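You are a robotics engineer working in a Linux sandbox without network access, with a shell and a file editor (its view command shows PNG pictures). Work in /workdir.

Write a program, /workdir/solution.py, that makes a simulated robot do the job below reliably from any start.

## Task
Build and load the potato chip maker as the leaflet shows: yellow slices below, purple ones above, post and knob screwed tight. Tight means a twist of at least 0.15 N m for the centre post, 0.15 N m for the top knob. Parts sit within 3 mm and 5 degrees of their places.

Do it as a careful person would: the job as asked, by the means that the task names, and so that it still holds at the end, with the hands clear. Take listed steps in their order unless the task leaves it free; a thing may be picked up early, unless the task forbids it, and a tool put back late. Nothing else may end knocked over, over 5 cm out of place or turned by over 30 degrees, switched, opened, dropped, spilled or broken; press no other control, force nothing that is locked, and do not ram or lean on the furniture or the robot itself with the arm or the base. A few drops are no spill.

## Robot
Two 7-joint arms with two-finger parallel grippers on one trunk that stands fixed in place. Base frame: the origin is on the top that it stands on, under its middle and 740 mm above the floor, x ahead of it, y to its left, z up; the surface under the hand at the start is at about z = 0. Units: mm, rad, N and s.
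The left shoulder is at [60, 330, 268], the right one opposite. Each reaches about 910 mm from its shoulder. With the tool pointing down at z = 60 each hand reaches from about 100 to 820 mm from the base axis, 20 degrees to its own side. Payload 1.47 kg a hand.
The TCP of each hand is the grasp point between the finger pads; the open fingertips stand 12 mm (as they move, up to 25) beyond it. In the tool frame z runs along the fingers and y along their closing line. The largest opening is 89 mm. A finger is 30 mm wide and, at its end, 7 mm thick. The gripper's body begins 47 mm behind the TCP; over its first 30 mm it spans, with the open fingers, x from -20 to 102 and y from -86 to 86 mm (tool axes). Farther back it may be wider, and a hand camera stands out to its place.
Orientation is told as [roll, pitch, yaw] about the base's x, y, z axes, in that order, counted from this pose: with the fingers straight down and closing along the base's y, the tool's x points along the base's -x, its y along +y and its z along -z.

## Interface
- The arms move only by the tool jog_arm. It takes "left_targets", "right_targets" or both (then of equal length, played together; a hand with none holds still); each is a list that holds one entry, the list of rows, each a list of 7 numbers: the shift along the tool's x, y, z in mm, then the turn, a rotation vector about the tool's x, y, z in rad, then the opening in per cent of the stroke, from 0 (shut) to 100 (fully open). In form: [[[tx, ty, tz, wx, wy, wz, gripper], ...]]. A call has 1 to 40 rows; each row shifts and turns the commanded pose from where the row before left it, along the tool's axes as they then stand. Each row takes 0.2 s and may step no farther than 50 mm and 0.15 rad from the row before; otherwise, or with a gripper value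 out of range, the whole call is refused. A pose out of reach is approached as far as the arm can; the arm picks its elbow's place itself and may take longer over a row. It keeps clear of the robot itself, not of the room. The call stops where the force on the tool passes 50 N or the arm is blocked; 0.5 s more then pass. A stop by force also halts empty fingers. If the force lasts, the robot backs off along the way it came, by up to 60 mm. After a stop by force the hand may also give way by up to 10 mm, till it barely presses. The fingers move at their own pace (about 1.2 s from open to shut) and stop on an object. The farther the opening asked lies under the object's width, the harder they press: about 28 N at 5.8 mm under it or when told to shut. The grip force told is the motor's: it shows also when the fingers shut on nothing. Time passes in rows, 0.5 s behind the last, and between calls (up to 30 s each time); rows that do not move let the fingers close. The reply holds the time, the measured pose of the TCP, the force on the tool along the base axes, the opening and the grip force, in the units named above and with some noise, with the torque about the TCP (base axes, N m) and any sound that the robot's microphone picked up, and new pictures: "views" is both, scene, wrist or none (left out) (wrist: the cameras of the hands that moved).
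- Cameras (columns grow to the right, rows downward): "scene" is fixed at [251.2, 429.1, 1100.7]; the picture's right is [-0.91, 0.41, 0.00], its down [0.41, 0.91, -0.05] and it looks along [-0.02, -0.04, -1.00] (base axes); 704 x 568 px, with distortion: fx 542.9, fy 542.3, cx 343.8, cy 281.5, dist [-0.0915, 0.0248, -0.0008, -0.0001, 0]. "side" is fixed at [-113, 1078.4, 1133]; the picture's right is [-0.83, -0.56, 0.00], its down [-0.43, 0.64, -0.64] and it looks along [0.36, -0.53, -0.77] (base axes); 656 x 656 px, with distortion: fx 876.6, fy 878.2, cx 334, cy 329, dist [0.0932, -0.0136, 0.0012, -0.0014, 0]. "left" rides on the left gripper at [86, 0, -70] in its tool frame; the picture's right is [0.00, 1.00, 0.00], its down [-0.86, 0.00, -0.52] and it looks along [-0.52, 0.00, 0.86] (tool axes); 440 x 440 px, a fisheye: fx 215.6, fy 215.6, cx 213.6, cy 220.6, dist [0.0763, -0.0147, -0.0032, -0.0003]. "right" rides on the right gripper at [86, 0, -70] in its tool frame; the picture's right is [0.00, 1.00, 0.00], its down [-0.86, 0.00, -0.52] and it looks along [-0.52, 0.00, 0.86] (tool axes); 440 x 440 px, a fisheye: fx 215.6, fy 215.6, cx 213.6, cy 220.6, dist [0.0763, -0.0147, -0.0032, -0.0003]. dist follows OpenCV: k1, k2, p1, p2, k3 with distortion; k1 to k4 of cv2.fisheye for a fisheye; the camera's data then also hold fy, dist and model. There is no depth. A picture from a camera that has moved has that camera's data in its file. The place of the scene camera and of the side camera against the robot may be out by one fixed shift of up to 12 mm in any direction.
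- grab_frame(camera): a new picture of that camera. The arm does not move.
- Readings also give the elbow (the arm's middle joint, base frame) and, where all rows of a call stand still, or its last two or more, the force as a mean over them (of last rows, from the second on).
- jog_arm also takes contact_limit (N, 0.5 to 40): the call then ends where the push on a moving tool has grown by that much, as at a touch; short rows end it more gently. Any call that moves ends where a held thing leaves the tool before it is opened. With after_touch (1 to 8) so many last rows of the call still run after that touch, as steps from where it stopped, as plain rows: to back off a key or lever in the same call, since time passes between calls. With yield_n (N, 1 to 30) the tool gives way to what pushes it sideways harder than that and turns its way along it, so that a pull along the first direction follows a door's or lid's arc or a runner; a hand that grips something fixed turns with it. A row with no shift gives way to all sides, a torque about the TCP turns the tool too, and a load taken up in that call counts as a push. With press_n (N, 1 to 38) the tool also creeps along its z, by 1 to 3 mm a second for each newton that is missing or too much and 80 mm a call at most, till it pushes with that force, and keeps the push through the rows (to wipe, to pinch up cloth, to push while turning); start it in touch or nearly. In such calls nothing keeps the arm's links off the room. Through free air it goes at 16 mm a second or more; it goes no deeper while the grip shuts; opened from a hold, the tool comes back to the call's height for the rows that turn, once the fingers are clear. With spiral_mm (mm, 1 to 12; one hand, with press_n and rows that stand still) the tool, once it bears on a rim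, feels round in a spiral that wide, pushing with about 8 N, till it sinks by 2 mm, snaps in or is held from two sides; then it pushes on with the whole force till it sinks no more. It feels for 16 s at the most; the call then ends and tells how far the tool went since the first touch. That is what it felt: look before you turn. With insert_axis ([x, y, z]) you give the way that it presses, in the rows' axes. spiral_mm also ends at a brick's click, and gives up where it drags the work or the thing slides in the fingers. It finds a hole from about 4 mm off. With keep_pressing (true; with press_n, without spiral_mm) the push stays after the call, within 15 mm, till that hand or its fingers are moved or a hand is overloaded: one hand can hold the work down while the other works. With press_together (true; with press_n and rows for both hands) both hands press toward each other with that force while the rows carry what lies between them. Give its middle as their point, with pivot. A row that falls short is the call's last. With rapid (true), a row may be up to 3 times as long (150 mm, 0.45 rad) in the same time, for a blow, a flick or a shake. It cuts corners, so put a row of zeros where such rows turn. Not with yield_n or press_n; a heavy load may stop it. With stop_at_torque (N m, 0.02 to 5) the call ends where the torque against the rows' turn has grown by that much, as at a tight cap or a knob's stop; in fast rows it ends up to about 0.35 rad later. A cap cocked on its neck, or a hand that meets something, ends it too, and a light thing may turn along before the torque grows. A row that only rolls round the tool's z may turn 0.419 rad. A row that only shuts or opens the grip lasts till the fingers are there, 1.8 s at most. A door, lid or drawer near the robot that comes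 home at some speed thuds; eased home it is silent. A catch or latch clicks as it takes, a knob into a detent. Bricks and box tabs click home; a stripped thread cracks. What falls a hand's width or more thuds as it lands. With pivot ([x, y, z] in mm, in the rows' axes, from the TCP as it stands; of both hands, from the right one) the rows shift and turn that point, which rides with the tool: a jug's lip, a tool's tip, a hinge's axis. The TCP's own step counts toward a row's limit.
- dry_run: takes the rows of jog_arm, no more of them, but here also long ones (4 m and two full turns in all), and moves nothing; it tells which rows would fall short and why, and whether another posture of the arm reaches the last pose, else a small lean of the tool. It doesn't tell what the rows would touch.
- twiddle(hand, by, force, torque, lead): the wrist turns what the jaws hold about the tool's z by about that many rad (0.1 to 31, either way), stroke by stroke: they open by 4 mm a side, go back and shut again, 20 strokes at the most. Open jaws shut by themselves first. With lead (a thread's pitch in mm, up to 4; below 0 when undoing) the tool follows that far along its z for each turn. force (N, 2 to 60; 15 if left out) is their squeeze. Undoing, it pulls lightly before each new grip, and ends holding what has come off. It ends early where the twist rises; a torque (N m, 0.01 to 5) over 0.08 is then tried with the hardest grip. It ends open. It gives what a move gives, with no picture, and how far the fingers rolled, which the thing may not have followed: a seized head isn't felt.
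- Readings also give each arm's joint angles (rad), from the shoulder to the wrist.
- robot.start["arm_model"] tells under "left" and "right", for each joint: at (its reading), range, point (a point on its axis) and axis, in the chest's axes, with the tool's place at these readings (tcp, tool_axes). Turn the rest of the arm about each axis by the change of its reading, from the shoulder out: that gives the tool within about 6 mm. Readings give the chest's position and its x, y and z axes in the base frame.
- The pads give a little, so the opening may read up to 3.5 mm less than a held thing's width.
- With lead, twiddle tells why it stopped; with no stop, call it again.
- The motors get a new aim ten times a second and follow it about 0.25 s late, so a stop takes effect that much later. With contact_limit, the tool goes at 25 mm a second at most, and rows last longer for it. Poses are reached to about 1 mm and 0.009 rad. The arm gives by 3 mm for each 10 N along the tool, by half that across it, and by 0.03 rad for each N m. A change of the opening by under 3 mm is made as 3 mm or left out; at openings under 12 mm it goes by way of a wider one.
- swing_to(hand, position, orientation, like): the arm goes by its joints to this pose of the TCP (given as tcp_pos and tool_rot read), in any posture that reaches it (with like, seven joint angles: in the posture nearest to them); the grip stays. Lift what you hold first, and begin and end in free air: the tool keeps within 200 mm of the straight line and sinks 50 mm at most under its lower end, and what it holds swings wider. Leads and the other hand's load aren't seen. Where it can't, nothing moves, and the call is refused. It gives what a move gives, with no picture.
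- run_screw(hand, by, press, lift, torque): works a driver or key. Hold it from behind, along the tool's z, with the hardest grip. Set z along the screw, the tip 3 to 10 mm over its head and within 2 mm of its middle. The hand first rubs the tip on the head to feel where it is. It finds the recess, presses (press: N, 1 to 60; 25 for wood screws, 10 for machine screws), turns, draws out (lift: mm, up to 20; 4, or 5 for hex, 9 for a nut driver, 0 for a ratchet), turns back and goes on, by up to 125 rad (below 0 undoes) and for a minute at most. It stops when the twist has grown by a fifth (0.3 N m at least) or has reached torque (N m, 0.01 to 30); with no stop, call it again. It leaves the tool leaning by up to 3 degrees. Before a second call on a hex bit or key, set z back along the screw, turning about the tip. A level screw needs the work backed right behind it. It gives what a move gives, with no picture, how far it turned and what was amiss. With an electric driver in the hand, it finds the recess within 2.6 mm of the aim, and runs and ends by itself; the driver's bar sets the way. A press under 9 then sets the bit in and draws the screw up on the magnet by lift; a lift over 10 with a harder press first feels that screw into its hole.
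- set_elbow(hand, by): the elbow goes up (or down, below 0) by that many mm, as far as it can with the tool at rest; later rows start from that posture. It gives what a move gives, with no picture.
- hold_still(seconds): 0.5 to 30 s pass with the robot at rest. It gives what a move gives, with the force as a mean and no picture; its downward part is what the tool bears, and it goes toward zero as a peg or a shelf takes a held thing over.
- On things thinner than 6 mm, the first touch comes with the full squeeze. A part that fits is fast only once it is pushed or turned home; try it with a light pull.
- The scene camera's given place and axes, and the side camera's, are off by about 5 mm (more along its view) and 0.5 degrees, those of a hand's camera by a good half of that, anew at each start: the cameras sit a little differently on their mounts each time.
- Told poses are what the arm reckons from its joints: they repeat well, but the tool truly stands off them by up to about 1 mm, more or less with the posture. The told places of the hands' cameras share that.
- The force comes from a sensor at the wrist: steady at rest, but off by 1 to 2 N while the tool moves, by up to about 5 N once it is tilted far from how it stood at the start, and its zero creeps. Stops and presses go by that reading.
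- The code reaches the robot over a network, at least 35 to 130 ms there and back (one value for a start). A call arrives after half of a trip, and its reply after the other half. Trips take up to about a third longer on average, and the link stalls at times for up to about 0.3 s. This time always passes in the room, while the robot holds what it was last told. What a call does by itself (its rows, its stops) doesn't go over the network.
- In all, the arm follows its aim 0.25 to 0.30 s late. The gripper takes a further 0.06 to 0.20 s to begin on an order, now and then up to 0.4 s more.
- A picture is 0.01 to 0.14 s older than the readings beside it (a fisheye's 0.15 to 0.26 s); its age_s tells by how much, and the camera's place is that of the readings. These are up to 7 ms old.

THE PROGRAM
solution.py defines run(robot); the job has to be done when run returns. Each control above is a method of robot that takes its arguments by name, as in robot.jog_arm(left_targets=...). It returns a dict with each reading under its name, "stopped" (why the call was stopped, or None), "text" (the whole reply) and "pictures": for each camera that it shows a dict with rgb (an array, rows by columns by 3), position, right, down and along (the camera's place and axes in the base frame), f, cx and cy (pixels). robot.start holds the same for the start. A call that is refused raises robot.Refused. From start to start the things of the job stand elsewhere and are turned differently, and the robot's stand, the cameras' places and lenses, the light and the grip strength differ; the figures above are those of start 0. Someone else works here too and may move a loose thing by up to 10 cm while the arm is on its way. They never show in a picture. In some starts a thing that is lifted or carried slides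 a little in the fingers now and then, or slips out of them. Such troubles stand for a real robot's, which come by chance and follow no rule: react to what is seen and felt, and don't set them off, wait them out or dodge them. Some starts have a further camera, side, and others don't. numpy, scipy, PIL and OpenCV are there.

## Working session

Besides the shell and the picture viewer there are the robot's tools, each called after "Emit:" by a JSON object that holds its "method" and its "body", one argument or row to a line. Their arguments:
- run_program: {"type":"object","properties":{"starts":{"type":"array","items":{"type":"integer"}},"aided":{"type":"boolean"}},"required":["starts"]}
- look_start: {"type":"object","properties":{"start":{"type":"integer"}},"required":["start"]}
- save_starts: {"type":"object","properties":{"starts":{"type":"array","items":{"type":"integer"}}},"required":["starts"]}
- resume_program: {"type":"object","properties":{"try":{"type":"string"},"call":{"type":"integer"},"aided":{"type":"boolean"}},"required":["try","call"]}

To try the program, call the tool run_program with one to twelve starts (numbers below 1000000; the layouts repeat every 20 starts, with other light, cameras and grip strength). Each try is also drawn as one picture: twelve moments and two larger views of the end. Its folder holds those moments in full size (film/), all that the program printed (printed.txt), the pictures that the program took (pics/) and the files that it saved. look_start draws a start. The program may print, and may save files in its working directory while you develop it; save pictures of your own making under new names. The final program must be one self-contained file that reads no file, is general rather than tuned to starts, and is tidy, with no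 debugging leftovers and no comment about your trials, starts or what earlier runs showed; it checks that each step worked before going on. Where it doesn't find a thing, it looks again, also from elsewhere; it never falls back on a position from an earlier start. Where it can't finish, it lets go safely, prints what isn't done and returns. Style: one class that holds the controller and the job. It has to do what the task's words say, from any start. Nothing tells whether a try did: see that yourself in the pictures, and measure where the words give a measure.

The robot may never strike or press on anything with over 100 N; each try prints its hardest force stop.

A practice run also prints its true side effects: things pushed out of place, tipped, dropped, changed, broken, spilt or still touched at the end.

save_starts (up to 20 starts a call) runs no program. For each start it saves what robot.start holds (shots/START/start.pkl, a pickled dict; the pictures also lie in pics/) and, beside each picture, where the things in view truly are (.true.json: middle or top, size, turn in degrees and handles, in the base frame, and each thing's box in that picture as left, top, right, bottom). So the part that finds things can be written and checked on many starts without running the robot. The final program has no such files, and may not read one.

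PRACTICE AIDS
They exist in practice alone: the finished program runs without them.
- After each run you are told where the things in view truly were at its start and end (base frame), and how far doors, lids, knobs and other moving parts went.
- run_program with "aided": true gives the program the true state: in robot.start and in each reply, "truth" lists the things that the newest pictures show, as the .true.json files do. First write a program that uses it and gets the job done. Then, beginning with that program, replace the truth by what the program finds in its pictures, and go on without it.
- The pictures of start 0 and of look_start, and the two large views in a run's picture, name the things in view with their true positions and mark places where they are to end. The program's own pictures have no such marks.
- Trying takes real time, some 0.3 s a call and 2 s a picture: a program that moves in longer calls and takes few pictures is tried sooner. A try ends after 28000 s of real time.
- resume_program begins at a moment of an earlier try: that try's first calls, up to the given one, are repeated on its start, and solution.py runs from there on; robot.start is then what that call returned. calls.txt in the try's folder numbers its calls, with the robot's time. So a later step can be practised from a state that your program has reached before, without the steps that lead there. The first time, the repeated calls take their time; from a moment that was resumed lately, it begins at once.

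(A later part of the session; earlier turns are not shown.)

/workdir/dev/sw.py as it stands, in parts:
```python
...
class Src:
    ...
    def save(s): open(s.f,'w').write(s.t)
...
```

Emit:
{"method": "run_program", "body": {
  "starts": [500,501,502,503,504,505,506,507,508,509]
}}

```text
start 500: the program ran to its end; ended at 882 s after 591 calls; force stops 0; side effects: none; picture: runs/058_start500/film.png
truly, at the start (base frame, mm): drip dish middle [322.0, 311.0, 21.0], turned 58.0 degrees; slotted ring middle [239.0, -54.0, 13.0], turned -89.0 degrees; yellow potato slice middle [214.0, 578.0, 28.0], turned -93.0 degrees; yellow potato slice middle [258.0, 576.0, 28.0], turned -93.0 degrees; yellow potato slice middle [302.0, 574.0, 28.0], turned -93.0 degrees; yellow potato slice middle [346.0, 571.0, 28.0], turned -93.0 degrees; yellow potato slice middle [390.0, 569.0, 28.0], turned -93.0 degrees; yellow potato slice middle [434.0, 566.0, 28.0], turned -93.0 degrees; slotted ring middle [389.0, 37.0, 13.0], turned -89.0 degrees; purple potato slice middle [218.0, 658.0, 28.0], turned -93.0 degrees; purple potato slice middle [262.0, 656.0, 28.0], turned -93.0 degrees; purple potato slice middle [306.0, 653.0, 28.0], turned -93.0 degrees; purple potato slice middle [350.0, 651.0, 28.0], turned -93.0 degrees; purple potato slice middle [394.0, 649.0, 28.0], turned -93.0 degrees; purple potato slice middle [438.0, 646.0, 28.0], turned -93.0 degrees; centre post middle [405.0, -93.0, 49.0], turned 91.0 degrees
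truly, at the end (base frame, mm): drip dish middle [321.0, 312.0, 21.0], turned 60.0 degrees; slotted ring middle [322.0, 312.0, 19.0], turned -30.0 degrees; yellow potato slice middle [367.0, 286.0, 35.0], turned 149.0 degrees; yellow potato slice middle [366.0, 338.0, 35.0], turned -151.0 degrees; yellow potato slice middle [322.0, 263.0, 35.0], turned 92.0 degrees; yellow potato slice middle [322.0, 363.0, 35.0], turned -90.0 degrees; yellow potato slice middle [280.0, 288.0, 35.0], turned -151.0 degrees; yellow potato slice middle [281.0, 337.0, 35.0], turned 150.0 degrees; slotted ring middle [322.0, 312.0, 95.0], turned -27.0 degrees; purple potato slice middle [368.0, 289.0, 111.0], turned 153.0 degrees; purple potato slice middle [366.0, 340.0, 111.0], turned -147.0 degrees; purple potato slice middle [325.0, 261.0, 111.0], turned 93.0 degrees; purple potato slice middle [319.0, 363.0, 111.0], turned -87.0 degrees; purple potato slice middle [281.0, 285.0, 111.0], turned -147.0 degrees; purple potato slice middle [279.0, 335.0, 111.0], turned 153.0 degrees; centre post middle [321.0, 312.0, 72.0], turned 144.0 degrees

start 501: the program ran to its end; ended at 814 s after 530 calls; force stops 0; side effects: none; picture: runs/058_start501/film.png
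truly, at the start (base frame, mm): drip dish middle [347.0, 353.0, 21.0], turned 86.0 degrees; slotted ring middle [247.0, -131.0, 13.0], turned -84.0 degrees; yellow potato slice middle [213.0, 646.0, 28.0], turned -104.0 degrees; yellow potato slice middle [255.0, 636.0, 28.0], turned -104.0 degrees; yellow potato slice middle [298.0, 625.0, 28.0], turned -104.0 degrees; yellow potato slice middle [341.0, 614.0, 28.0], turned -104.0 degrees; yellow potato slice middle [383.0, 603.0, 28.0], turned -104.0 degrees; yellow potato slice middle [426.0, 593.0, 28.0], turned -104.0 degrees; slotted ring middle [387.0, -26.0, 13.0], turned -84.0 degrees; purple potato slice middle [232.0, 724.0, 28.0], turned -104.0 degrees; purple potato slice middle [275.0, 713.0, 28.0], turned -104.0 degrees; purple potato slice middle [318.0, 702.0, 28.0], turned -104.0 degrees; purple potato slice middle [360.0, 692.0, 28.0], turned -104.0 degrees; purple potato slice middle [403.0, 681.0, 28.0], turned -104.0 degrees; purple potato slice middle [446.0, 670.0, 28.0], turned -104.0 degrees; centre post middle [415.0, -154.0, 49.0], turned 96.0 degrees
truly, at the end (base frame, mm): drip dish middle [346.0, 353.0, 21.0], turned 86.0 degrees; slotted ring middle [347.0, 353.0, 95.0], turned -23.0 degrees; yellow potato slice middle [394.0, 333.0, 35.0], turned 156.0 degrees; yellow potato slice middle [388.0, 383.0, 35.0], turned -144.0 degrees; yellow potato slice middle [350.0, 302.0, 35.0], turned 97.0 degrees; yellow potato slice middle [342.0, 404.0, 35.0], turned -84.0 degrees; yellow potato slice middle [307.0, 325.0, 35.0], turned -144.0 degrees; yellow potato slice middle [303.0, 374.0, 35.0], turned 156.0 degrees; slotted ring middle [347.0, 354.0, 19.0], turned -24.0 degrees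; purple potato slice middle [394.0, 334.0, 111.0], turned 157.0 degrees; purple potato slice middle [387.0, 384.0, 111.0], turned -143.0 degrees; purple potato slice middle [352.0, 302.0, 111.0], turned 97.0 degrees; purple potato slice middle [340.0, 403.0, 111.0], turned -83.0 degrees; purple potato slice middle [307.0, 324.0, 111.0], turned -143.0 degrees; purple potato slice middle [302.0, 372.0, 111.0], turned 157.0 degrees; centre post middle [346.0, 353.0, 72.0], turned 136.0 degrees

start 502: the program ran to its end; ended at 1026 s after 645 calls; force stops 0; side effects: none; picture: runs/058_start502/film.png
truly, at the start (base frame, mm): drip dish middle [326.0, -33.0, 21.0], turned -166.0 degrees; slotted ring middle [243.0, -446.0, 13.0], turned -79.0 degrees; yellow potato slice middle [217.0, 248.0, 28.0], turned -85.0 degrees; yellow potato slice middle [261.0, 252.0, 28.0], turned -85.0 degrees; yellow potato slice middle [305.0, 256.0, 28.0], turned -85.0 degrees; yellow potato slice middle [349.0, 259.0, 28.0], turned -85.0 degrees; yellow potato slice middle [393.0, 263.0, 28.0], turned -85.0 degrees; yellow potato slice middle [437.0, 267.0, 28.0], turned -85.0 degrees; slotted ring middle [373.0, -329.0, 13.0], turned -79.0 degrees; purple potato slice middle [211.0, 328.0, 28.0], turned -85.0 degrees; purple potato slice middle [254.0, 332.0, 28.0], turned -85.0 degrees; purple potato slice middle [298.0, 335.0, 28.0], turned -85.0 degrees; purple potato slice middle [342.0, 339.0, 28.0], turned -85.0 degrees; purple potato slice middle [386.0, 343.0, 28.0], turned -85.0 degrees; purple potato slice middle [430.0, 346.0, 28.0], turned -85.0 degrees; centre post middle [412.0, -453.0, 49.0], turned 101.0 degrees
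truly, at the end (base frame, mm): drip dish middle [325.0, -33.0, 21.0], turned -166.0 degrees; slotted ring middle [325.0, -33.0, 19.0], turned 37.0 degrees; yellow potato slice middle [331.0, -84.0, 35.0], turned -83.0 degrees; yellow potato slice middle [373.0, -53.0, 35.0], turned -22.0 degrees; yellow potato slice middle [284.0, -64.0, 35.0], turned 37.0 degrees; yellow potato slice middle [364.0, -4.0, 35.0], turned 37.0 degrees; yellow potato slice middle [278.0, -13.0, 35.0], turned -23.0 degrees; yellow potato slice middle [318.0, 17.0, 35.0], turned -82.0 degrees; slotted ring middle [326.0, -33.0, 95.0], turned -21.0 degrees; purple potato slice middle [334.0, -84.0, 111.0], turned 99.0 degrees; purple potato slice middle [373.0, -51.0, 111.0], turned -21.0 degrees; purple potato slice middle [364.0, -2.0, 111.0], turned 39.0 degrees; purple potato slice middle [286.0, -65.0, 111.0], turned 39.0 degrees; purple potato slice middle [279.0, -14.0, 111.0], turned -21.0 degrees; purple potato slice middle [319.0, 18.0, 111.0], turned -81.0 degrees; centre post middle [325.0, -33.0, 72.0], turned 169.0 degrees
Setback: the purple slice slipped out of the fingers.

start 503: the program ran to its end; ended at 888 s after 574 calls; force stops 0; side effects: none; picture: runs/058_start503/film.png
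truly, at the start (base frame, mm): drip dish middle [284.0, 331.0, 21.0], turned -132.0 degrees; slotted ring middle [181.0, -161.0, 13.0], turned -89.0 degrees; yellow potato slice middle [178.0, 624.0, 28.0], turned -96.0 degrees; yellow potato slice middle [222.0, 619.0, 28.0], turned -96.0 degrees; yellow potato slice middle [265.0, 615.0, 28.0], turned -96.0 degrees; yellow potato slice middle [309.0, 610.0, 28.0], turned -96.0 degrees; yellow potato slice middle [353.0, 606.0, 28.0], turned -96.0 degrees; yellow potato slice middle [397.0, 601.0, 28.0], turned -96.0 degrees; slotted ring middle [329.0, -68.0, 13.0], turned -89.0 degrees; purple potato slice middle [186.0, 704.0, 28.0], turned -96.0 degrees; purple potato slice middle [230.0, 699.0, 28.0], turned -96.0 degrees; purple potato slice middle [274.0, 694.0, 28.0], turned -96.0 degrees; purple potato slice middle [317.0, 690.0, 28.0], turned -96.0 degrees; purple potato slice middle [361.0, 685.0, 28.0], turned -96.0 degrees; purple potato slice middle [405.0, 681.0, 28.0], turned -96.0 degrees; centre post middle [346.0, -198.0, 49.0], turned 91.0 degrees
truly, at the end (base frame, mm): drip dish middle [283.0, 331.0, 21.0], turned -132.0 degrees; slotted ring middle [283.0, 331.0, 95.0], turned -89.0 degrees; yellow potato slice middle [325.0, 308.0, 35.0], turned 151.0 degrees; yellow potato slice middle [327.0, 357.0, 35.0], turned -149.0 degrees; yellow potato slice middle [283.0, 279.0, 35.0], turned 91.0 degrees; yellow potato slice middle [282.0, 382.0, 35.0], turned -88.0 degrees; yellow potato slice middle [239.0, 304.0, 35.0], turned -149.0 degrees; yellow potato slice middle [238.0, 356.0, 35.0], turned 151.0 degrees; slotted ring middle [283.0, 331.0, 19.0], turned -29.0 degrees; purple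 potato slice middle [329.0, 306.0, 111.0], turned 151.0 degrees; purple potato slice middle [327.0, 358.0, 111.0], turned -149.0 degrees; purple potato slice middle [285.0, 279.0, 111.0], turned 91.0 degrees; purple potato slice middle [282.0, 382.0, 111.0], turned -89.0 degrees; purple potato slice middle [241.0, 306.0, 111.0], turned -148.0 degrees; purple potato slice middle [241.0, 354.0, 111.0], turned 151.0 degrees; centre post middle [283.0, 331.0, 72.0], turned 125.0 degrees
Setback: the yellow slice slipped out of the fingers.
Setback: the knob is not where it was.

start 504: the program ran to its end; ended at 916 s after 570 calls; force stops 0; side effects: none; picture: runs/058_start504/film.png
truly, at the start (base frame, mm): drip dish middle [342.0, 1.0, 21.0], turned -159.0 degrees; slotted ring middle [269.0, -412.0, 13.0], turned -92.0 degrees; yellow potato slice middle [224.0, 361.0, 28.0], turned -108.0 degrees; yellow potato slice middle [266.0, 348.0, 28.0], turned -108.0 degrees; yellow potato slice middle [308.0, 334.0, 28.0], turned -108.0 degrees; yellow potato slice middle [350.0, 321.0, 28.0], turned -108.0 degrees; yellow potato slice middle [391.0, 307.0, 28.0], turned -108.0 degrees; yellow potato slice middle [433.0, 294.0, 28.0], turned -108.0 degrees; slotted ring middle [422.0, -327.0, 13.0], turned -92.0 degrees; purple potato slice middle [248.0, 437.0, 28.0], turned -108.0 degrees; purple potato slice middle [290.0, 424.0, 28.0], turned -108.0 degrees; purple potato slice middle [332.0, 410.0, 28.0], turned -108.0 degrees; purple potato slice middle [374.0, 397.0, 28.0], turned -108.0 degrees; purple potato slice middle [416.0, 384.0, 28.0], turned -108.0 degrees; purple potato slice middle [458.0, 370.0, 28.0], turned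 -108.0 degrees; centre post middle [432.0, -458.0, 49.0], turned 88.0 degrees
truly, at the end (base frame, mm): drip dish middle [342.0, 1.0, 21.0], turned -159.0 degrees; slotted ring middle [343.0, 1.0, 95.0], turned -17.0 degrees; yellow potato slice middle [392.0, -15.0, 35.0], turned 161.0 degrees; yellow potato slice middle [352.0, -47.0, 35.0], turned 101.0 degrees; yellow potato slice middle [305.0, -32.0, 35.0], turned 41.0 degrees; yellow potato slice middle [382.0, 36.0, 35.0], turned -139.0 degrees; yellow potato slice middle [334.0, 50.0, 35.0], turned 101.0 degrees; yellow potato slice middle [296.0, 18.0, 35.0], turned 161.0 degrees; slotted ring middle [343.0, 2.0, 19.0], turned -19.0 degrees; purple potato slice middle [354.0, -46.0, 111.0], turned 104.0 degrees; purple potato slice middle [392.0, -13.0, 111.0], turned 163.0 degrees; purple potato slice middle [305.0, -33.0, 111.0], turned 43.0 degrees; purple potato slice middle [380.0, 37.0, 111.0], turned -137.0 degrees; purple potato slice middle [296.0, 16.0, 111.0], turned 163.0 degrees; purple potato slice middle [332.0, 49.0, 111.0], turned 102.0 degrees; centre post middle [342.0, 1.0, 72.0], turned 171.0 degrees

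start 505: the program ran to its end; ended at 980 s after 598 calls; force stops 0; side effects: none; picture: runs/058_start505/film.png
truly, at the start (base frame, mm): drip dish middle [281.0, 147.0, 21.0], turned 54.0 degrees; slotted ring middle [234.0, -209.0, 13.0], turned -93.0 degrees; yellow potato slice middle [173.0, 512.0, 28.0], turned -98.0 degrees; yellow potato slice middle [217.0, 506.0, 28.0], turned -98.0 degrees; yellow potato slice middle [260.0, 500.0, 28.0], turned -98.0 degrees; yellow potato slice middle [304.0, 494.0, 28.0], turned -98.0 degrees; yellow potato slice middle [348.0, 488.0, 28.0], turned -98.0 degrees; yellow potato slice middle [391.0, 482.0, 28.0], turned -98.0 degrees; slotted ring middle [390.0, -128.0, 13.0], turned -93.0 degrees; purple potato slice middle [184.0, 591.0, 28.0], turned -98.0 degrees; purple potato slice middle [228.0, 585.0, 28.0], turned -98.0 degrees; purple potato slice middle [271.0, 579.0, 28.0], turned -98.0 degrees; purple potato slice middle [315.0, 573.0, 28.0], turned -98.0 degrees; purple potato slice middle [358.0, 567.0, 28.0], turned -98.0 degrees; purple potato slice middle [402.0, 561.0, 28.0], turned -98.0 degrees; centre post middle [397.0, -259.0, 49.0], turned 87.0 degrees
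truly, at the end (base frame, mm): drip dish middle [279.0, 146.0, 21.0], turned 55.0 degrees; slotted ring middle [279.0, 145.0, 95.0], turned -67.0 degrees; yellow potato slice middle [298.0, 100.0, 35.0], turned 113.0 degrees; yellow potato slice middle [330.0, 139.0, 35.0], turned 173.0 degrees; yellow potato slice middle [249.0, 104.0, 35.0], turned 53.0 degrees; yellow potato slice middle [309.0, 186.0, 35.0], turned -127.0 degrees; yellow potato slice middle [230.0, 152.0, 35.0], turned 173.0 degrees; yellow potato slice middle [260.0, 191.0, 35.0], turned 113.0 degrees; slotted ring middle [279.0, 145.0, 19.0], turned -67.0 degrees; purple potato slice middle [299.0, 98.0, 111.0], turned 113.0 degrees; purple potato slice middle [329.0, 139.0, 111.0], turned 173.0 degrees; purple potato slice middle [249.0, 103.0, 111.0], turned 53.0 degrees; purple potato slice middle [310.0, 187.0, 111.0], turned -127.0 degrees; purple potato slice middle [230.0, 151.0, 111.0], turned 173.0 degrees; purple potato slice middle [259.0, 189.0, 111.0], turned 113.0 degrees; centre post middle [279.0, 146.0, 72.0], turned 140.0 degrees
Setback: the yellow slice slipped out of the fingers.
Setback: the ring slipped out of the fingers.

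start 506: the program ran to its end; ended at 925 s after 571 calls; force stops 0; side effects: none; picture: runs/058_start506/film.png
truly, at the start (base frame, mm): drip dish middle [289.0, -122.0, 21.0], turned 165.0 degrees; slotted ring middle [158.0, -586.0, 13.0], turned -104.0 degrees; yellow potato slice middle [190.0, 77.0, 28.0], turned -92.0 degrees; yellow potato slice middle [234.0, 75.0, 28.0], turned -92.0 degrees; yellow potato slice middle [278.0, 74.0, 28.0], turned -92.0 degrees; yellow potato slice middle [322.0, 73.0, 28.0], turned -92.0 degrees; yellow potato slice middle [366.0, 72.0, 28.0], turned -92.0 degrees; yellow potato slice middle [410.0, 71.0, 28.0], turned -92.0 degrees; slotted ring middle [325.0, -535.0, 13.0], turned -104.0 degrees; purple potato slice middle [192.0, 157.0, 28.0], turned -92.0 degrees; purple potato slice middle [236.0, 155.0, 28.0], turned -92.0 degrees; purple potato slice middle [280.0, 154.0, 28.0], turned -92.0 degrees; purple potato slice middle [324.0, 153.0, 28.0], turned -92.0 degrees; purple potato slice middle [368.0, 152.0, 28.0], turned -92.0 degrees; purple potato slice middle [412.0, 151.0, 28.0], turned -92.0 degrees; centre post middle [308.0, -665.0, 49.0], turned 76.0 degrees
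truly, at the end (base frame, mm): drip dish middle [289.0, -122.0, 21.0], turned 166.0 degrees; slotted ring middle [289.0, -122.0, 19.0], turned 28.0 degrees; yellow potato slice middle [288.0, -171.0, 35.0], turned -92.0 degrees; yellow potato slice middle [331.0, -147.0, 35.0], turned -32.0 degrees; yellow potato slice middle [244.0, -146.0, 35.0], turned 28.0 degrees; yellow potato slice middle [332.0, -99.0, 35.0], turned 28.0 degrees; yellow potato slice middle [246.0, -95.0, 35.0], turned -32.0 degrees; yellow potato slice middle [291.0, -71.0, 35.0], turned -92.0 degrees; slotted ring middle [289.0, -122.0, 95.0], turned -32.0 degrees; purple potato slice middle [287.0, -174.0, 111.0], turned -91.0 degrees; purple potato slice middle [330.0, -148.0, 111.0], turned -32.0 degrees; purple potato slice middle [243.0, -147.0, 111.0], turned 28.0 degrees; purple potato slice middle [332.0, -99.0, 111.0], turned 28.0 degrees; purple potato slice middle [245.0, -94.0, 111.0], turned -32.0 degrees; purple potato slice middle [291.0, -71.0, 111.0], turned -91.0 degrees; centre post middle [289.0, -122.0, 72.0], turned 158.0 degrees

start 507: the program ran to its end; ended at 516 s after 325 calls; force stops 0; side effects: none; picture: runs/058_start507/film.png
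truly, at the start (base frame, mm): drip dish middle [338.0, -75.0, 21.0], turned -14.0 degrees; slotted ring middle [259.0, -514.0, 13.0], turned -85.0 degrees; yellow potato slice middle [215.0, 209.0, 28.0], turned -83.0 degrees; yellow potato slice middle [259.0, 215.0, 28.0], turned -83.0 degrees; yellow potato slice middle [302.0, 220.0, 28.0], turned -83.0 degrees; yellow potato slice middle [346.0, 225.0, 28.0], turned -83.0 degrees; yellow potato slice middle [390.0, 231.0, 28.0], turned -83.0 degrees; yellow potato slice middle [433.0, 236.0, 28.0], turned -83.0 degrees; slotted ring middle [401.0, -412.0, 13.0], turned -85.0 degrees; purple potato slice middle [205.0, 288.0, 28.0], turned -83.0 degrees; purple potato slice middle [249.0, 294.0, 28.0], turned -83.0 degrees; purple potato slice middle [292.0, 299.0, 28.0], turned -83.0 degrees; purple potato slice middle [336.0, 305.0, 28.0], turned -83.0 degrees; purple potato slice middle [380.0, 310.0, 28.0], turned -83.0 degrees; purple potato slice middle [423.0, 316.0, 28.0], turned -83.0 degrees; centre post middle [427.0, -540.0, 49.0], turned 95.0 degrees
truly, at the end (base frame, mm): drip dish middle [338.0, -75.0, 21.0], turned -14.0 degrees; slotted ring middle [259.0, -514.0, 13.0], turned -85.0 degrees; yellow potato slice middle [383.0, -95.0, 35.0], turned -25.0 degrees; yellow potato slice middle [342.0, -123.0, 35.0], turned -85.0 degrees; yellow potato slice middle [379.0, -47.0, 35.0], turned 34.0 degrees; yellow potato slice middle [297.0, -104.0, 35.0], turned 35.0 degrees; yellow potato slice middle [334.0, -24.0, 35.0], turned -85.0 degrees; yellow potato slice middle [293.0, -53.0, 35.0], turned -25.0 degrees; slotted ring middle [339.0, -75.0, 19.0], turned -25.0 degrees; purple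 potato slice middle [205.0, 289.0, 28.0], turned -83.0 degrees; purple potato slice middle [249.0, 294.0, 28.0], turned -83.0 degrees; purple potato slice middle [292.0, 299.0, 28.0], turned -83.0 degrees; purple potato slice middle [336.0, 305.0, 28.0], turned -83.0 degrees; purple potato slice middle [380.0, 310.0, 28.0], turned -83.0 degrees; purple potato slice middle [423.0, 316.0, 28.0], turned -83.0 degrees; centre post middle [420.0, -419.0, 17.0], turned 70.0 degrees
Setback: the yellow slice slipped out of the fingers.
Setback: the post slipped out of the fingers.
Setback: the fingers met something on their way round the post.
Setback: the fingers met something on their way round the post.
Setback: the fingers met something on their way round the post.
Setback: the fingers met something on their way round the post.
Setback: the post had to be laid aside for a better grip.
Setback: the post had to be laid aside for a better grip.
Not done: screwing the centre post tight, checking the yellow slices, putting the upper ring on, screwing the top knob tight, loading the purple slices.

start 508: the program ran to its end; ended at 934 s after 600 calls; force stops 0; side effects: none; picture: runs/058_start508/film.png
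truly, at the start (base frame, mm): drip dish middle [330.0, 0.0, 21.0], turned 86.0 degrees; slotted ring middle [234.0, -375.0, 13.0], turned -87.0 degrees; yellow potato slice middle [245.0, 340.0, 28.0], turned -82.0 degrees; yellow potato slice middle [288.0, 346.0, 28.0], turned -82.0 degrees; yellow potato slice middle [332.0, 352.0, 28.0], turned -82.0 degrees; yellow potato slice middle [376.0, 358.0, 28.0], turned -82.0 degrees; yellow potato slice middle [419.0, 364.0, 28.0], turned -82.0 degrees; yellow potato slice middle [463.0, 370.0, 28.0], turned -82.0 degrees; slotted ring middle [380.0, -278.0, 13.0], turned -87.0 degrees; purple potato slice middle [234.0, 419.0, 28.0], turned -82.0 degrees; purple potato slice middle [278.0, 425.0, 28.0], turned -82.0 degrees; purple potato slice middle [321.0, 431.0, 28.0], turned -82.0 degrees; purple potato slice middle [365.0, 437.0, 28.0], turned -82.0 degrees; purple potato slice middle [408.0, 443.0, 28.0], turned -82.0 degrees; purple potato slice middle [452.0, 449.0, 28.0], turned -82.0 degrees; centre post middle [401.0, -407.0, 49.0], turned 93.0 degrees
truly, at the end (base frame, mm): drip dish middle [330.0, 0.0, 21.0], turned 86.0 degrees; slotted ring middle [329.0, 0.0, 19.0], turned -20.0 degrees; yellow potato slice middle [378.0, -17.0, 35.0], turned 160.0 degrees; yellow potato slice middle [339.0, -48.0, 35.0], turned -80.0 degrees; yellow potato slice middle [367.0, 32.0, 35.0], turned 39.0 degrees; yellow potato slice middle [293.0, -32.0, 35.0], turned -140.0 degrees; yellow potato slice middle [321.0, 49.0, 35.0], turned -80.0 degrees; yellow potato slice middle [284.0, 17.0, 35.0], turned -20.0 degrees; slotted ring middle [330.0, 0.0, 95.0], turned -18.0 degrees; purple potato slice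 middle [340.0, -47.0, 111.0], turned 102.0 degrees; purple potato slice middle [379.0, -16.0, 111.0], turned 161.0 degrees; purple potato slice middle [293.0, -34.0, 111.0], turned 41.0 degrees; purple potato slice middle [368.0, 34.0, 111.0], turned -139.0 degrees; purple potato slice middle [284.0, 16.0, 111.0], turned 161.0 degrees; purple potato slice middle [321.0, 48.0, 111.0], turned 102.0 degrees; centre post middle [330.0, 0.0, 72.0], turned 145.0 degrees

start 509: the program ran to its end; ended at 940 s after 595 calls; force stops 0; side effects: none; picture: runs/058_start509/film.png
truly, at the start (base frame, mm): drip dish middle [357.0, 194.0, 21.0], turned -19.0 degrees; slotted ring middle [270.0, -244.0, 13.0], turned -100.0 degrees; yellow potato slice middle [225.0, 488.0, 28.0], turned -101.0 degrees; yellow potato slice middle [269.0, 480.0, 28.0], turned -101.0 degrees; yellow potato slice middle [312.0, 471.0, 28.0], turned -101.0 degrees; yellow potato slice middle [355.0, 463.0, 28.0], turned -101.0 degrees; yellow potato slice middle [398.0, 455.0, 28.0], turned -101.0 degrees; yellow potato slice middle [442.0, 447.0, 28.0], turned -101.0 degrees; slotted ring middle [434.0, -182.0, 13.0], turned -100.0 degrees; purple potato slice middle [240.0, 566.0, 28.0], turned -101.0 degrees; purple potato slice middle [284.0, 558.0, 28.0], turned -101.0 degrees; purple potato slice middle [327.0, 550.0, 28.0], turned -101.0 degrees; purple potato slice middle [370.0, 542.0, 28.0], turned -101.0 degrees; purple potato slice middle [413.0, 534.0, 28.0], turned -101.0 degrees; purple potato slice middle [457.0, 525.0, 28.0], turned -101.0 degrees; centre post middle [425.0, -313.0, 49.0], turned 80.0 degrees
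truly, at the end (base frame, mm): drip dish middle [357.0, 195.0, 21.0], turned -19.0 degrees; slotted ring middle [358.0, 194.0, 95.0], turned -53.0 degrees; yellow potato slice middle [390.0, 154.0, 35.0], turned 128.0 degrees; yellow potato slice middle [409.0, 200.0, 35.0], turned -172.0 degrees; yellow potato slice middle [339.0, 147.0, 35.0], turned 68.0 degrees; yellow potato slice middle [378.0, 242.0, 35.0], turned -113.0 degrees; yellow potato slice middle [310.0, 188.0, 35.0], turned -173.0 degrees; yellow potato slice middle [328.0, 234.0, 35.0], turned 128.0 degrees; slotted ring middle [358.0, 194.0, 19.0], turned -52.0 degrees; purple potato slice middle [389.0, 154.0, 111.0], turned 128.0 degrees; purple potato slice middle [409.0, 201.0, 111.0], turned -173.0 degrees; purple potato slice middle [339.0, 147.0, 111.0], turned 68.0 degrees; purple potato slice middle [378.0, 241.0, 111.0], turned -112.0 degrees; purple potato slice middle [310.0, 188.0, 111.0], turned -173.0 degrees; purple potato slice middle [329.0, 233.0, 111.0], turned 127.0 degrees; centre post middle [357.0, 195.0, 72.0], turned 132.0 degrees
Setback: the fingers met something on their way round the ring.
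```

View /workdir/runs/058_start507/film.png

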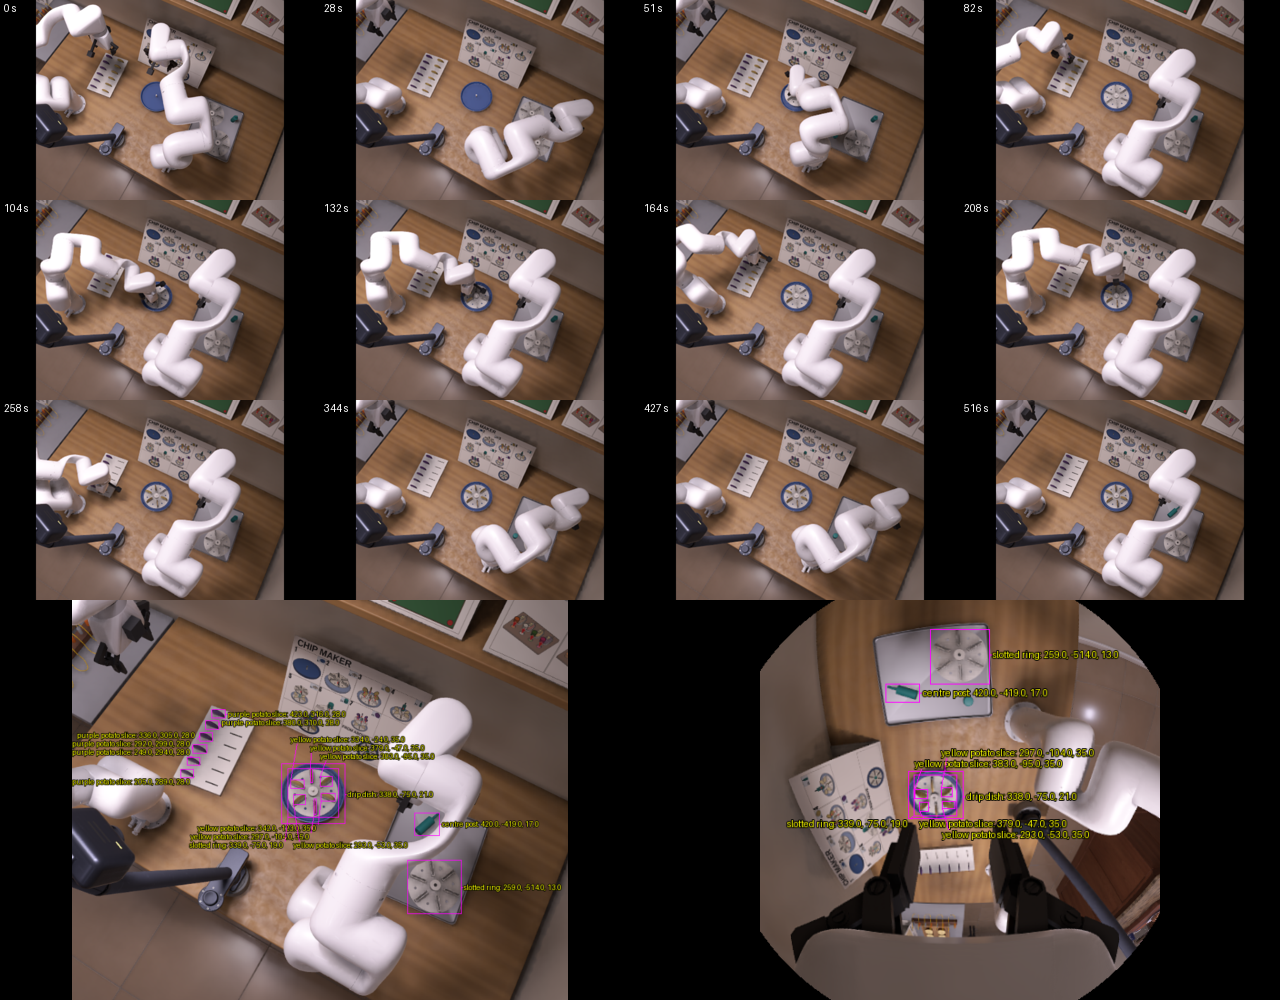

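```bash
cd /workdir/runs/058_start507; ls | head; ls pics | tail -60 | tr '\n' ' '; sed -n '175,330p' calls.txt | cut -c1-200
```

```text
calls.txt
film
film.png
pics
printed.txt
solution.py
201_left.json 201_left.png 211_left.json 211_left.png 221_right.json 221_right.png 225_right.json 225_right.png 236_right.json 236_right.png 238_right.json 238_right.png 240_right.json 240_right.png 244_right.json 244_right.png 259_right.json 259_right.png 261_right.json 261_right.png 263_right.json 263_right.png 266_right.json 266_right.png 277_right.json 277_right.png 279_right.json 279_right.png 281_right.json 281_right.png 285_right.json 285_right.png 298_right.json 298_right.png 300_right.json 300_right.png 303_right.json 303_right.png 306_right.json 306_right.png 314_right.json 314_right.png 317_right.json 317_right.png 319_right.json 319_right.png 322_right.json 322_right.png 336_right.json 336_right.png 346_right.json 346_right.png 349_right.json 349_right.png 351_right.json 351_right.png 354_right.json 354_right.png 360_right.json 360_right.png 175 273.8 s swing_to
176 274.8 s jog_arm
177 275.7 s jog_arm
178 277.1 s jog_arm
179 279.8 s swing_to
180 280.8 s swing_to
181 282.7 s swing_to
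182 284.6 s swing_to
183 286.3 s swing_to
184 290.6 s swing_to
185 291.9 s jog_arm
186 292.8 s jog_arm
187 293.6 s jog_arm
188 296.2 s swing_to
189 297.4 s jog_arm
190 298.2 s jog_arm
191 299.5 s jog_arm
192 300.3 s jog_arm
193 302.6 s jog_arm
194 304.2 s jog_arm
195 305.4 s jog_arm
196 306.9 s jog_arm
197 308.3 s jog_arm
198 309.9 s jog_arm
199 312.2 s swing_to
200 313.1 s jog_arm
201 315.7 s swing_to
202 316.6 s jog_arm
203 319.2 s swing_to
204 320.0 s jog_arm
205 324.6 s swing_to
206 326.4 s jog_arm
207 327.2 s jog_arm
208 328.1 s jog_arm
209 329.0 s jog_arm
210 329.8 s jog_arm
211 330.6 s jog_arm
212 332.8 s jog_arm
213 333.6 s jog_arm
214 334.5 s jog_arm
215 335.3 s jog_arm
216 336.1 s jog_arm
217 338.0 s jog_arm
218 339.5 s jog_arm
219 341.3 s jog_arm
220 344.2 s swing_to
221 345.0 s jog_arm
222 347.7 s swing_to
223 348.5 s jog_arm
224 351.1 s swing_to
225 352.0 s jog_arm
226 356.2 s swing_to
227 357.4 s jog_arm
228 358.3 s jog_arm
229 359.1 s jog_arm
230 360.0 s jog_arm
231 360.8 s jog_arm
232 361.7 s jog_arm
233 363.7 s jog_arm
234 365.1 s jog_arm
235 366.5 s jog_arm
236 367.8 s jog_arm
237 370.4 s swing_to
238 371.2 s jog_arm
239 373.9 s swing_to
240 374.7 s jog_arm
241 377.3 s swing_to
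242 378.2 s jog_arm
243 382.6 s swing_to
244 384.3 s jog_arm
245 385.2 s jog_arm
246 386.1 s jog_arm
247 386.9 s jog_arm
248 387.8 s jog_arm
249 388.6 s jog_arm
250 390.6 s jog_arm
251 391.5 s jog_arm
252 392.4 s jog_arm
253 393.2 s jog_arm
254 395.2 s jog_arm
255 396.6 s jog_arm
256 397.9 s jog_arm
257 400.9 s swing_to
258 401.8 s jog_arm
259 404.4 s swing_to
260 405.2 s jog_arm
261 407.8 s swing_to
262 408.7 s jog_arm
263 412.7 s swing_to
264 414.5 s jog_arm
265 415.3 s jog_arm
266 416.2 s jog_arm
267 417.0 s jog_arm
268 419.0 s jog_arm
269 420.2 s jog_arm
270 421.7 s jog_arm
271 423.0 s jog_arm
272 425.7 s swing_to
273 426.6 s jog_arm
274 429.2 s swing_to
275 430.0 s jog_arm
276 432.7 s swing_to
277 433.5 s jog_arm
278 437.7 s swing_to
279 439.0 s jog_arm
280 439.8 s jog_arm
281 440.7 s jog_arm
282 441.5 s jog_arm
283 442.4 s jog_arm
284 443.2 s jog_arm
285 445.3 s jog_arm
286 446.1 s jog_arm
287 447.0 s jog_arm
288 447.8 s jog_arm
289 448.6 s jog_arm
290 450.6 s jog_arm
291 452.1 s jog_arm
292 453.5 s jog_arm
293 454.3 s jog_arm
294 455.6 s jog_arm
295 457.0 s swing_to
296 458.1 s jog_arm
297 464.3 s jog_arm
298 465.8 s jog_arm
299 467.6 s jog_arm
300 469.0 s jog_arm
301 470.4 s jog_arm
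302 473.1 s swing_to
303 473.9 s jog_arm
304 476.5 s swing_to
305 477.3 s jog_arm
306 480.0 s swing_to
307 480.8 s jog_arm
308 485.2 s swing_to
309 486.4 s jog_arm
310 487.3 s jog_arm
311 488.2 s jog_arm
312 490.2 s jog_arm
313 493.4 s jog_arm
314 494.9 s jog_arm
315 496.3 s jog_arm
316 497.1 s jog_arm
317 498.0 s jog_arm
318 504.6 s jog_arm
319 506.2 s jog_arm
320 508.1 s jog_arm
321 509.5 s jog_arm
322 510.4 s jog_arm
323 512.8 s swing_to
324 514.4 s swing_to
325 516.3 s swing_to
```

```bash
cd /workdir/runs/058_start507; python3 - <<'E'
from PIL import Image, ImageDraw
ns=[236,238,244,266,285,306,322,336,346,349,354,360]
S=Image.new('RGB',(440*4,440*3))
for i,n in enumerate(ns):
    im=Image.open(f'pics/{n}_right.png').convert('RGB'); ImageDraw.Draw(im).text((5,5),str(n),fill='yellow'); S.paste(im,(440*(i%4),440*(i//4)))
S.save('/workdir/dev/s507.png')
E
cat /workdir/dev/p4_dev.py; cat /workdir/dev/mk.sh; grep -n "self.log" /workdir/dev/p3_job.py | cut -c1-170
```

```text
# ---- development wrapper (not part of the final program)
import pickle, time, traceback, json
class Spy:
    def __init__(s, robot):
        s.r = robot; s.start = robot.start; s.Refused = robot.Refused; s.n = 0; s.f = open('log.txt', 'w', buffering=1); s.t = 0; s.npic = 0; s.watch = None; s.tr = {}
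    def __getattr__(s, name):
        def call(**k):
            s.n += 1
            try: d = getattr(s.r, name)(**k)
            except s.Refused as e:
                print(f'[{s.n}] REFUSED', name, e, file=s.f); raise
            s.t = d.get('time', s.t)
            extra = {a: b for a, b in d.items() if not a.startswith(('left', 'right', 'chest', 'stopped ', 'stops so', 'head')) and a not in ('text', 'pictures', 'time', 'truth', 'taken') and b}
            if extra: print(f'[{s.n} {s.t}]   {name}', str(extra).replace('''; the commanded pose now lies on the row's line, as far along as the tool got''', '')[:300], file=s.f)
            if d.get('pictures'):
                e = dict(d); e['pictures'] = {c: dict(p, rgb=cv2.imencode('.png', p['rgb'])[1]) for c, p in d['pictures'].items()}
                pickle.dump(e, open(f'c{s.n:03d}.pkl', 'wb'))
                for t in d.get('truth') or []:
                    key = (t['name'], tuple(t['centre']), t.get('yaw'))
                    if False:
                        s.tr[key] = 1; print('      truth', t['name'], t['centre'], t.get('yaw'), t.get('tilt'), file=s.f)
            if s.watch: s.watch(s, name, k, d)
            return d
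        return call
def run(robot):
    spy = Spy(robot); np.set_printoptions(suppress=True, precision=2, linewidth=250)
    def log(self, *w):
        if str(w[0]) in ('STEP','slice down'): pickle.dump({k: v for k, v in self.__dict__.items() if k not in ('robot', 'state') and not callable(v)}, open(f's{spy.n:03d}.pkl', 'wb'))
        print(f'[{spy.n} {spy.t}]', *[round(x, 2) if isinstance(x, float) else x for x in w], file=spy.f)
    ChipMaker.log = log
    job = ChipMaker(spy)
    if 'dev_hook' in globals(): dev_hook(job)
    try: job.run()
    except Exception: traceback.print_exc(file=spy.f); print('CRASH', traceback.format_exc()[-300:])
    print('cpu', round(time.process_time()), file=spy.f)
#!/bin/sh
cd /workdir/dev; cat p1_head.py p2_vis.py p3_job.py p4_dev.py $1 > ../solution.py; python3 -m py_compile ../solution.py
147:            self.log("short", self.tool(hand)[0], pose[0], self.state[hand + "_joint angles"])
170:            self.log("lower", left, sunk, (self.tool(hand)[0] - pose[0]) @ pose[1])
273:        self.log("calibrate", hand, fingers.match)
326:                    self.log("search", other, [(one.pose[0].round(1), round(one.seen, 2), round(one.match, 2)) for one in fits])
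345:        self.log("confirm", kind, seen.pose[0].round(1), np.degrees(bearing(seen.pose[1][:, 0])).round(1), round(seen.seen, 2), round(seen.match, 2))
348:            self.log("again", kind, [(one.pose[0].round(1), round(one.seen, 2), round(one.match, 2)) for one in fits])
369:        self.log("see ring", tier, seen.pose[0].round(1), np.degrees(bearing(seen.pose[1][:, 0])).round(1), round(seen.seen, 2), round(seen.match, 2))
381:        self.log("leans", [lean and round(lean, 3) for lean in leans.values()])
393:        self.log("stock", "".join(self.stock.get(k, "-")[0] for k in range(12)))
410:        self.log("width", self.width(hand), self.state[hand + "_gripper_force"], self.state[hand + "_contact_force"])
423:        self.log("grab", kind, hand, "miss", (self.tool(hand)[0] - grasp[0]).round(1), self.state[hand + "_joint angles"])
452:        self.log("in hand", held.kind, (shift @ tool[1]).round(1), np.degrees(before[1] @ turn @ tool[1]).round(1), round(seen.seen, 2), round(seen.match, 2))
495:        self.log("slice", colour, compose(invert(pose), seen.pose)[0].round(1), round(seen.seen, 2), round(seen.match, 2))
560:            self.log("stray", kind, near, [(one.pose[0].round(1), round(np.degrees(slant(one.pose[1][:, 1 if kind in COLOURS else 2]))), round(one.seen, 2), round(one
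586:        self.log("pick", hand, width, costs[index], seen.pose[0] - thing[0], seen.match, "yaw", bearing(-tool[1][:, 0]), "slant", slant(-tool[1][:, 2]))
607:        self.log("pick down", left, (self.tool(hand)[0] - tool[0]) @ tool[1], self.state[hand + "_contact_force"])
617:            self.log("pinch", opening, self.width(hand), self.state[hand + "_gripper_force"], self.state[hand + "_contact_force"], self.tool(hand)[0][2] - tip_length(
622:            self.log("pinched", lift, lying.match, lifted.match, lying.pose[0] - pose[0], lifted.pose[0] - pose[0])
649:        self.log("meet", lean, (self.tool(taker)[0] - grasp[0]) @ grasp[1], self.state[giver + "_joint angles"], self.state[taker + "_joint angles"], self.picture(tak
701:        self.log("tip", held.kind, slid, self.state[held.hand + "_contact_force"])
719:            self.log("slip on", self.held.kind, left, (self.tool(hand)[0] - seat[0]) @ seat[1], self.state[hand + "_contact_force"])
761:        self.log("slice down", k, left, "slid", apply(invert(tool), middle) - self.held.pose[0], ((self.tool(hand)[0] - seat[0]) @ seat[1]).round(1), self.state[hand 
770:        self.log("righting", tier, k)
816:        self.log("stands", seen.pose[0], seen.seen, seen.match)
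862:            self.log("stroke", rolled, middle, self.state[hand + "_contact_force"], self.state[hand + "_moment"])
892:            self.log("STEP", step.__name__, *arguments)
897:                self.log("SETBACK", trouble)
```

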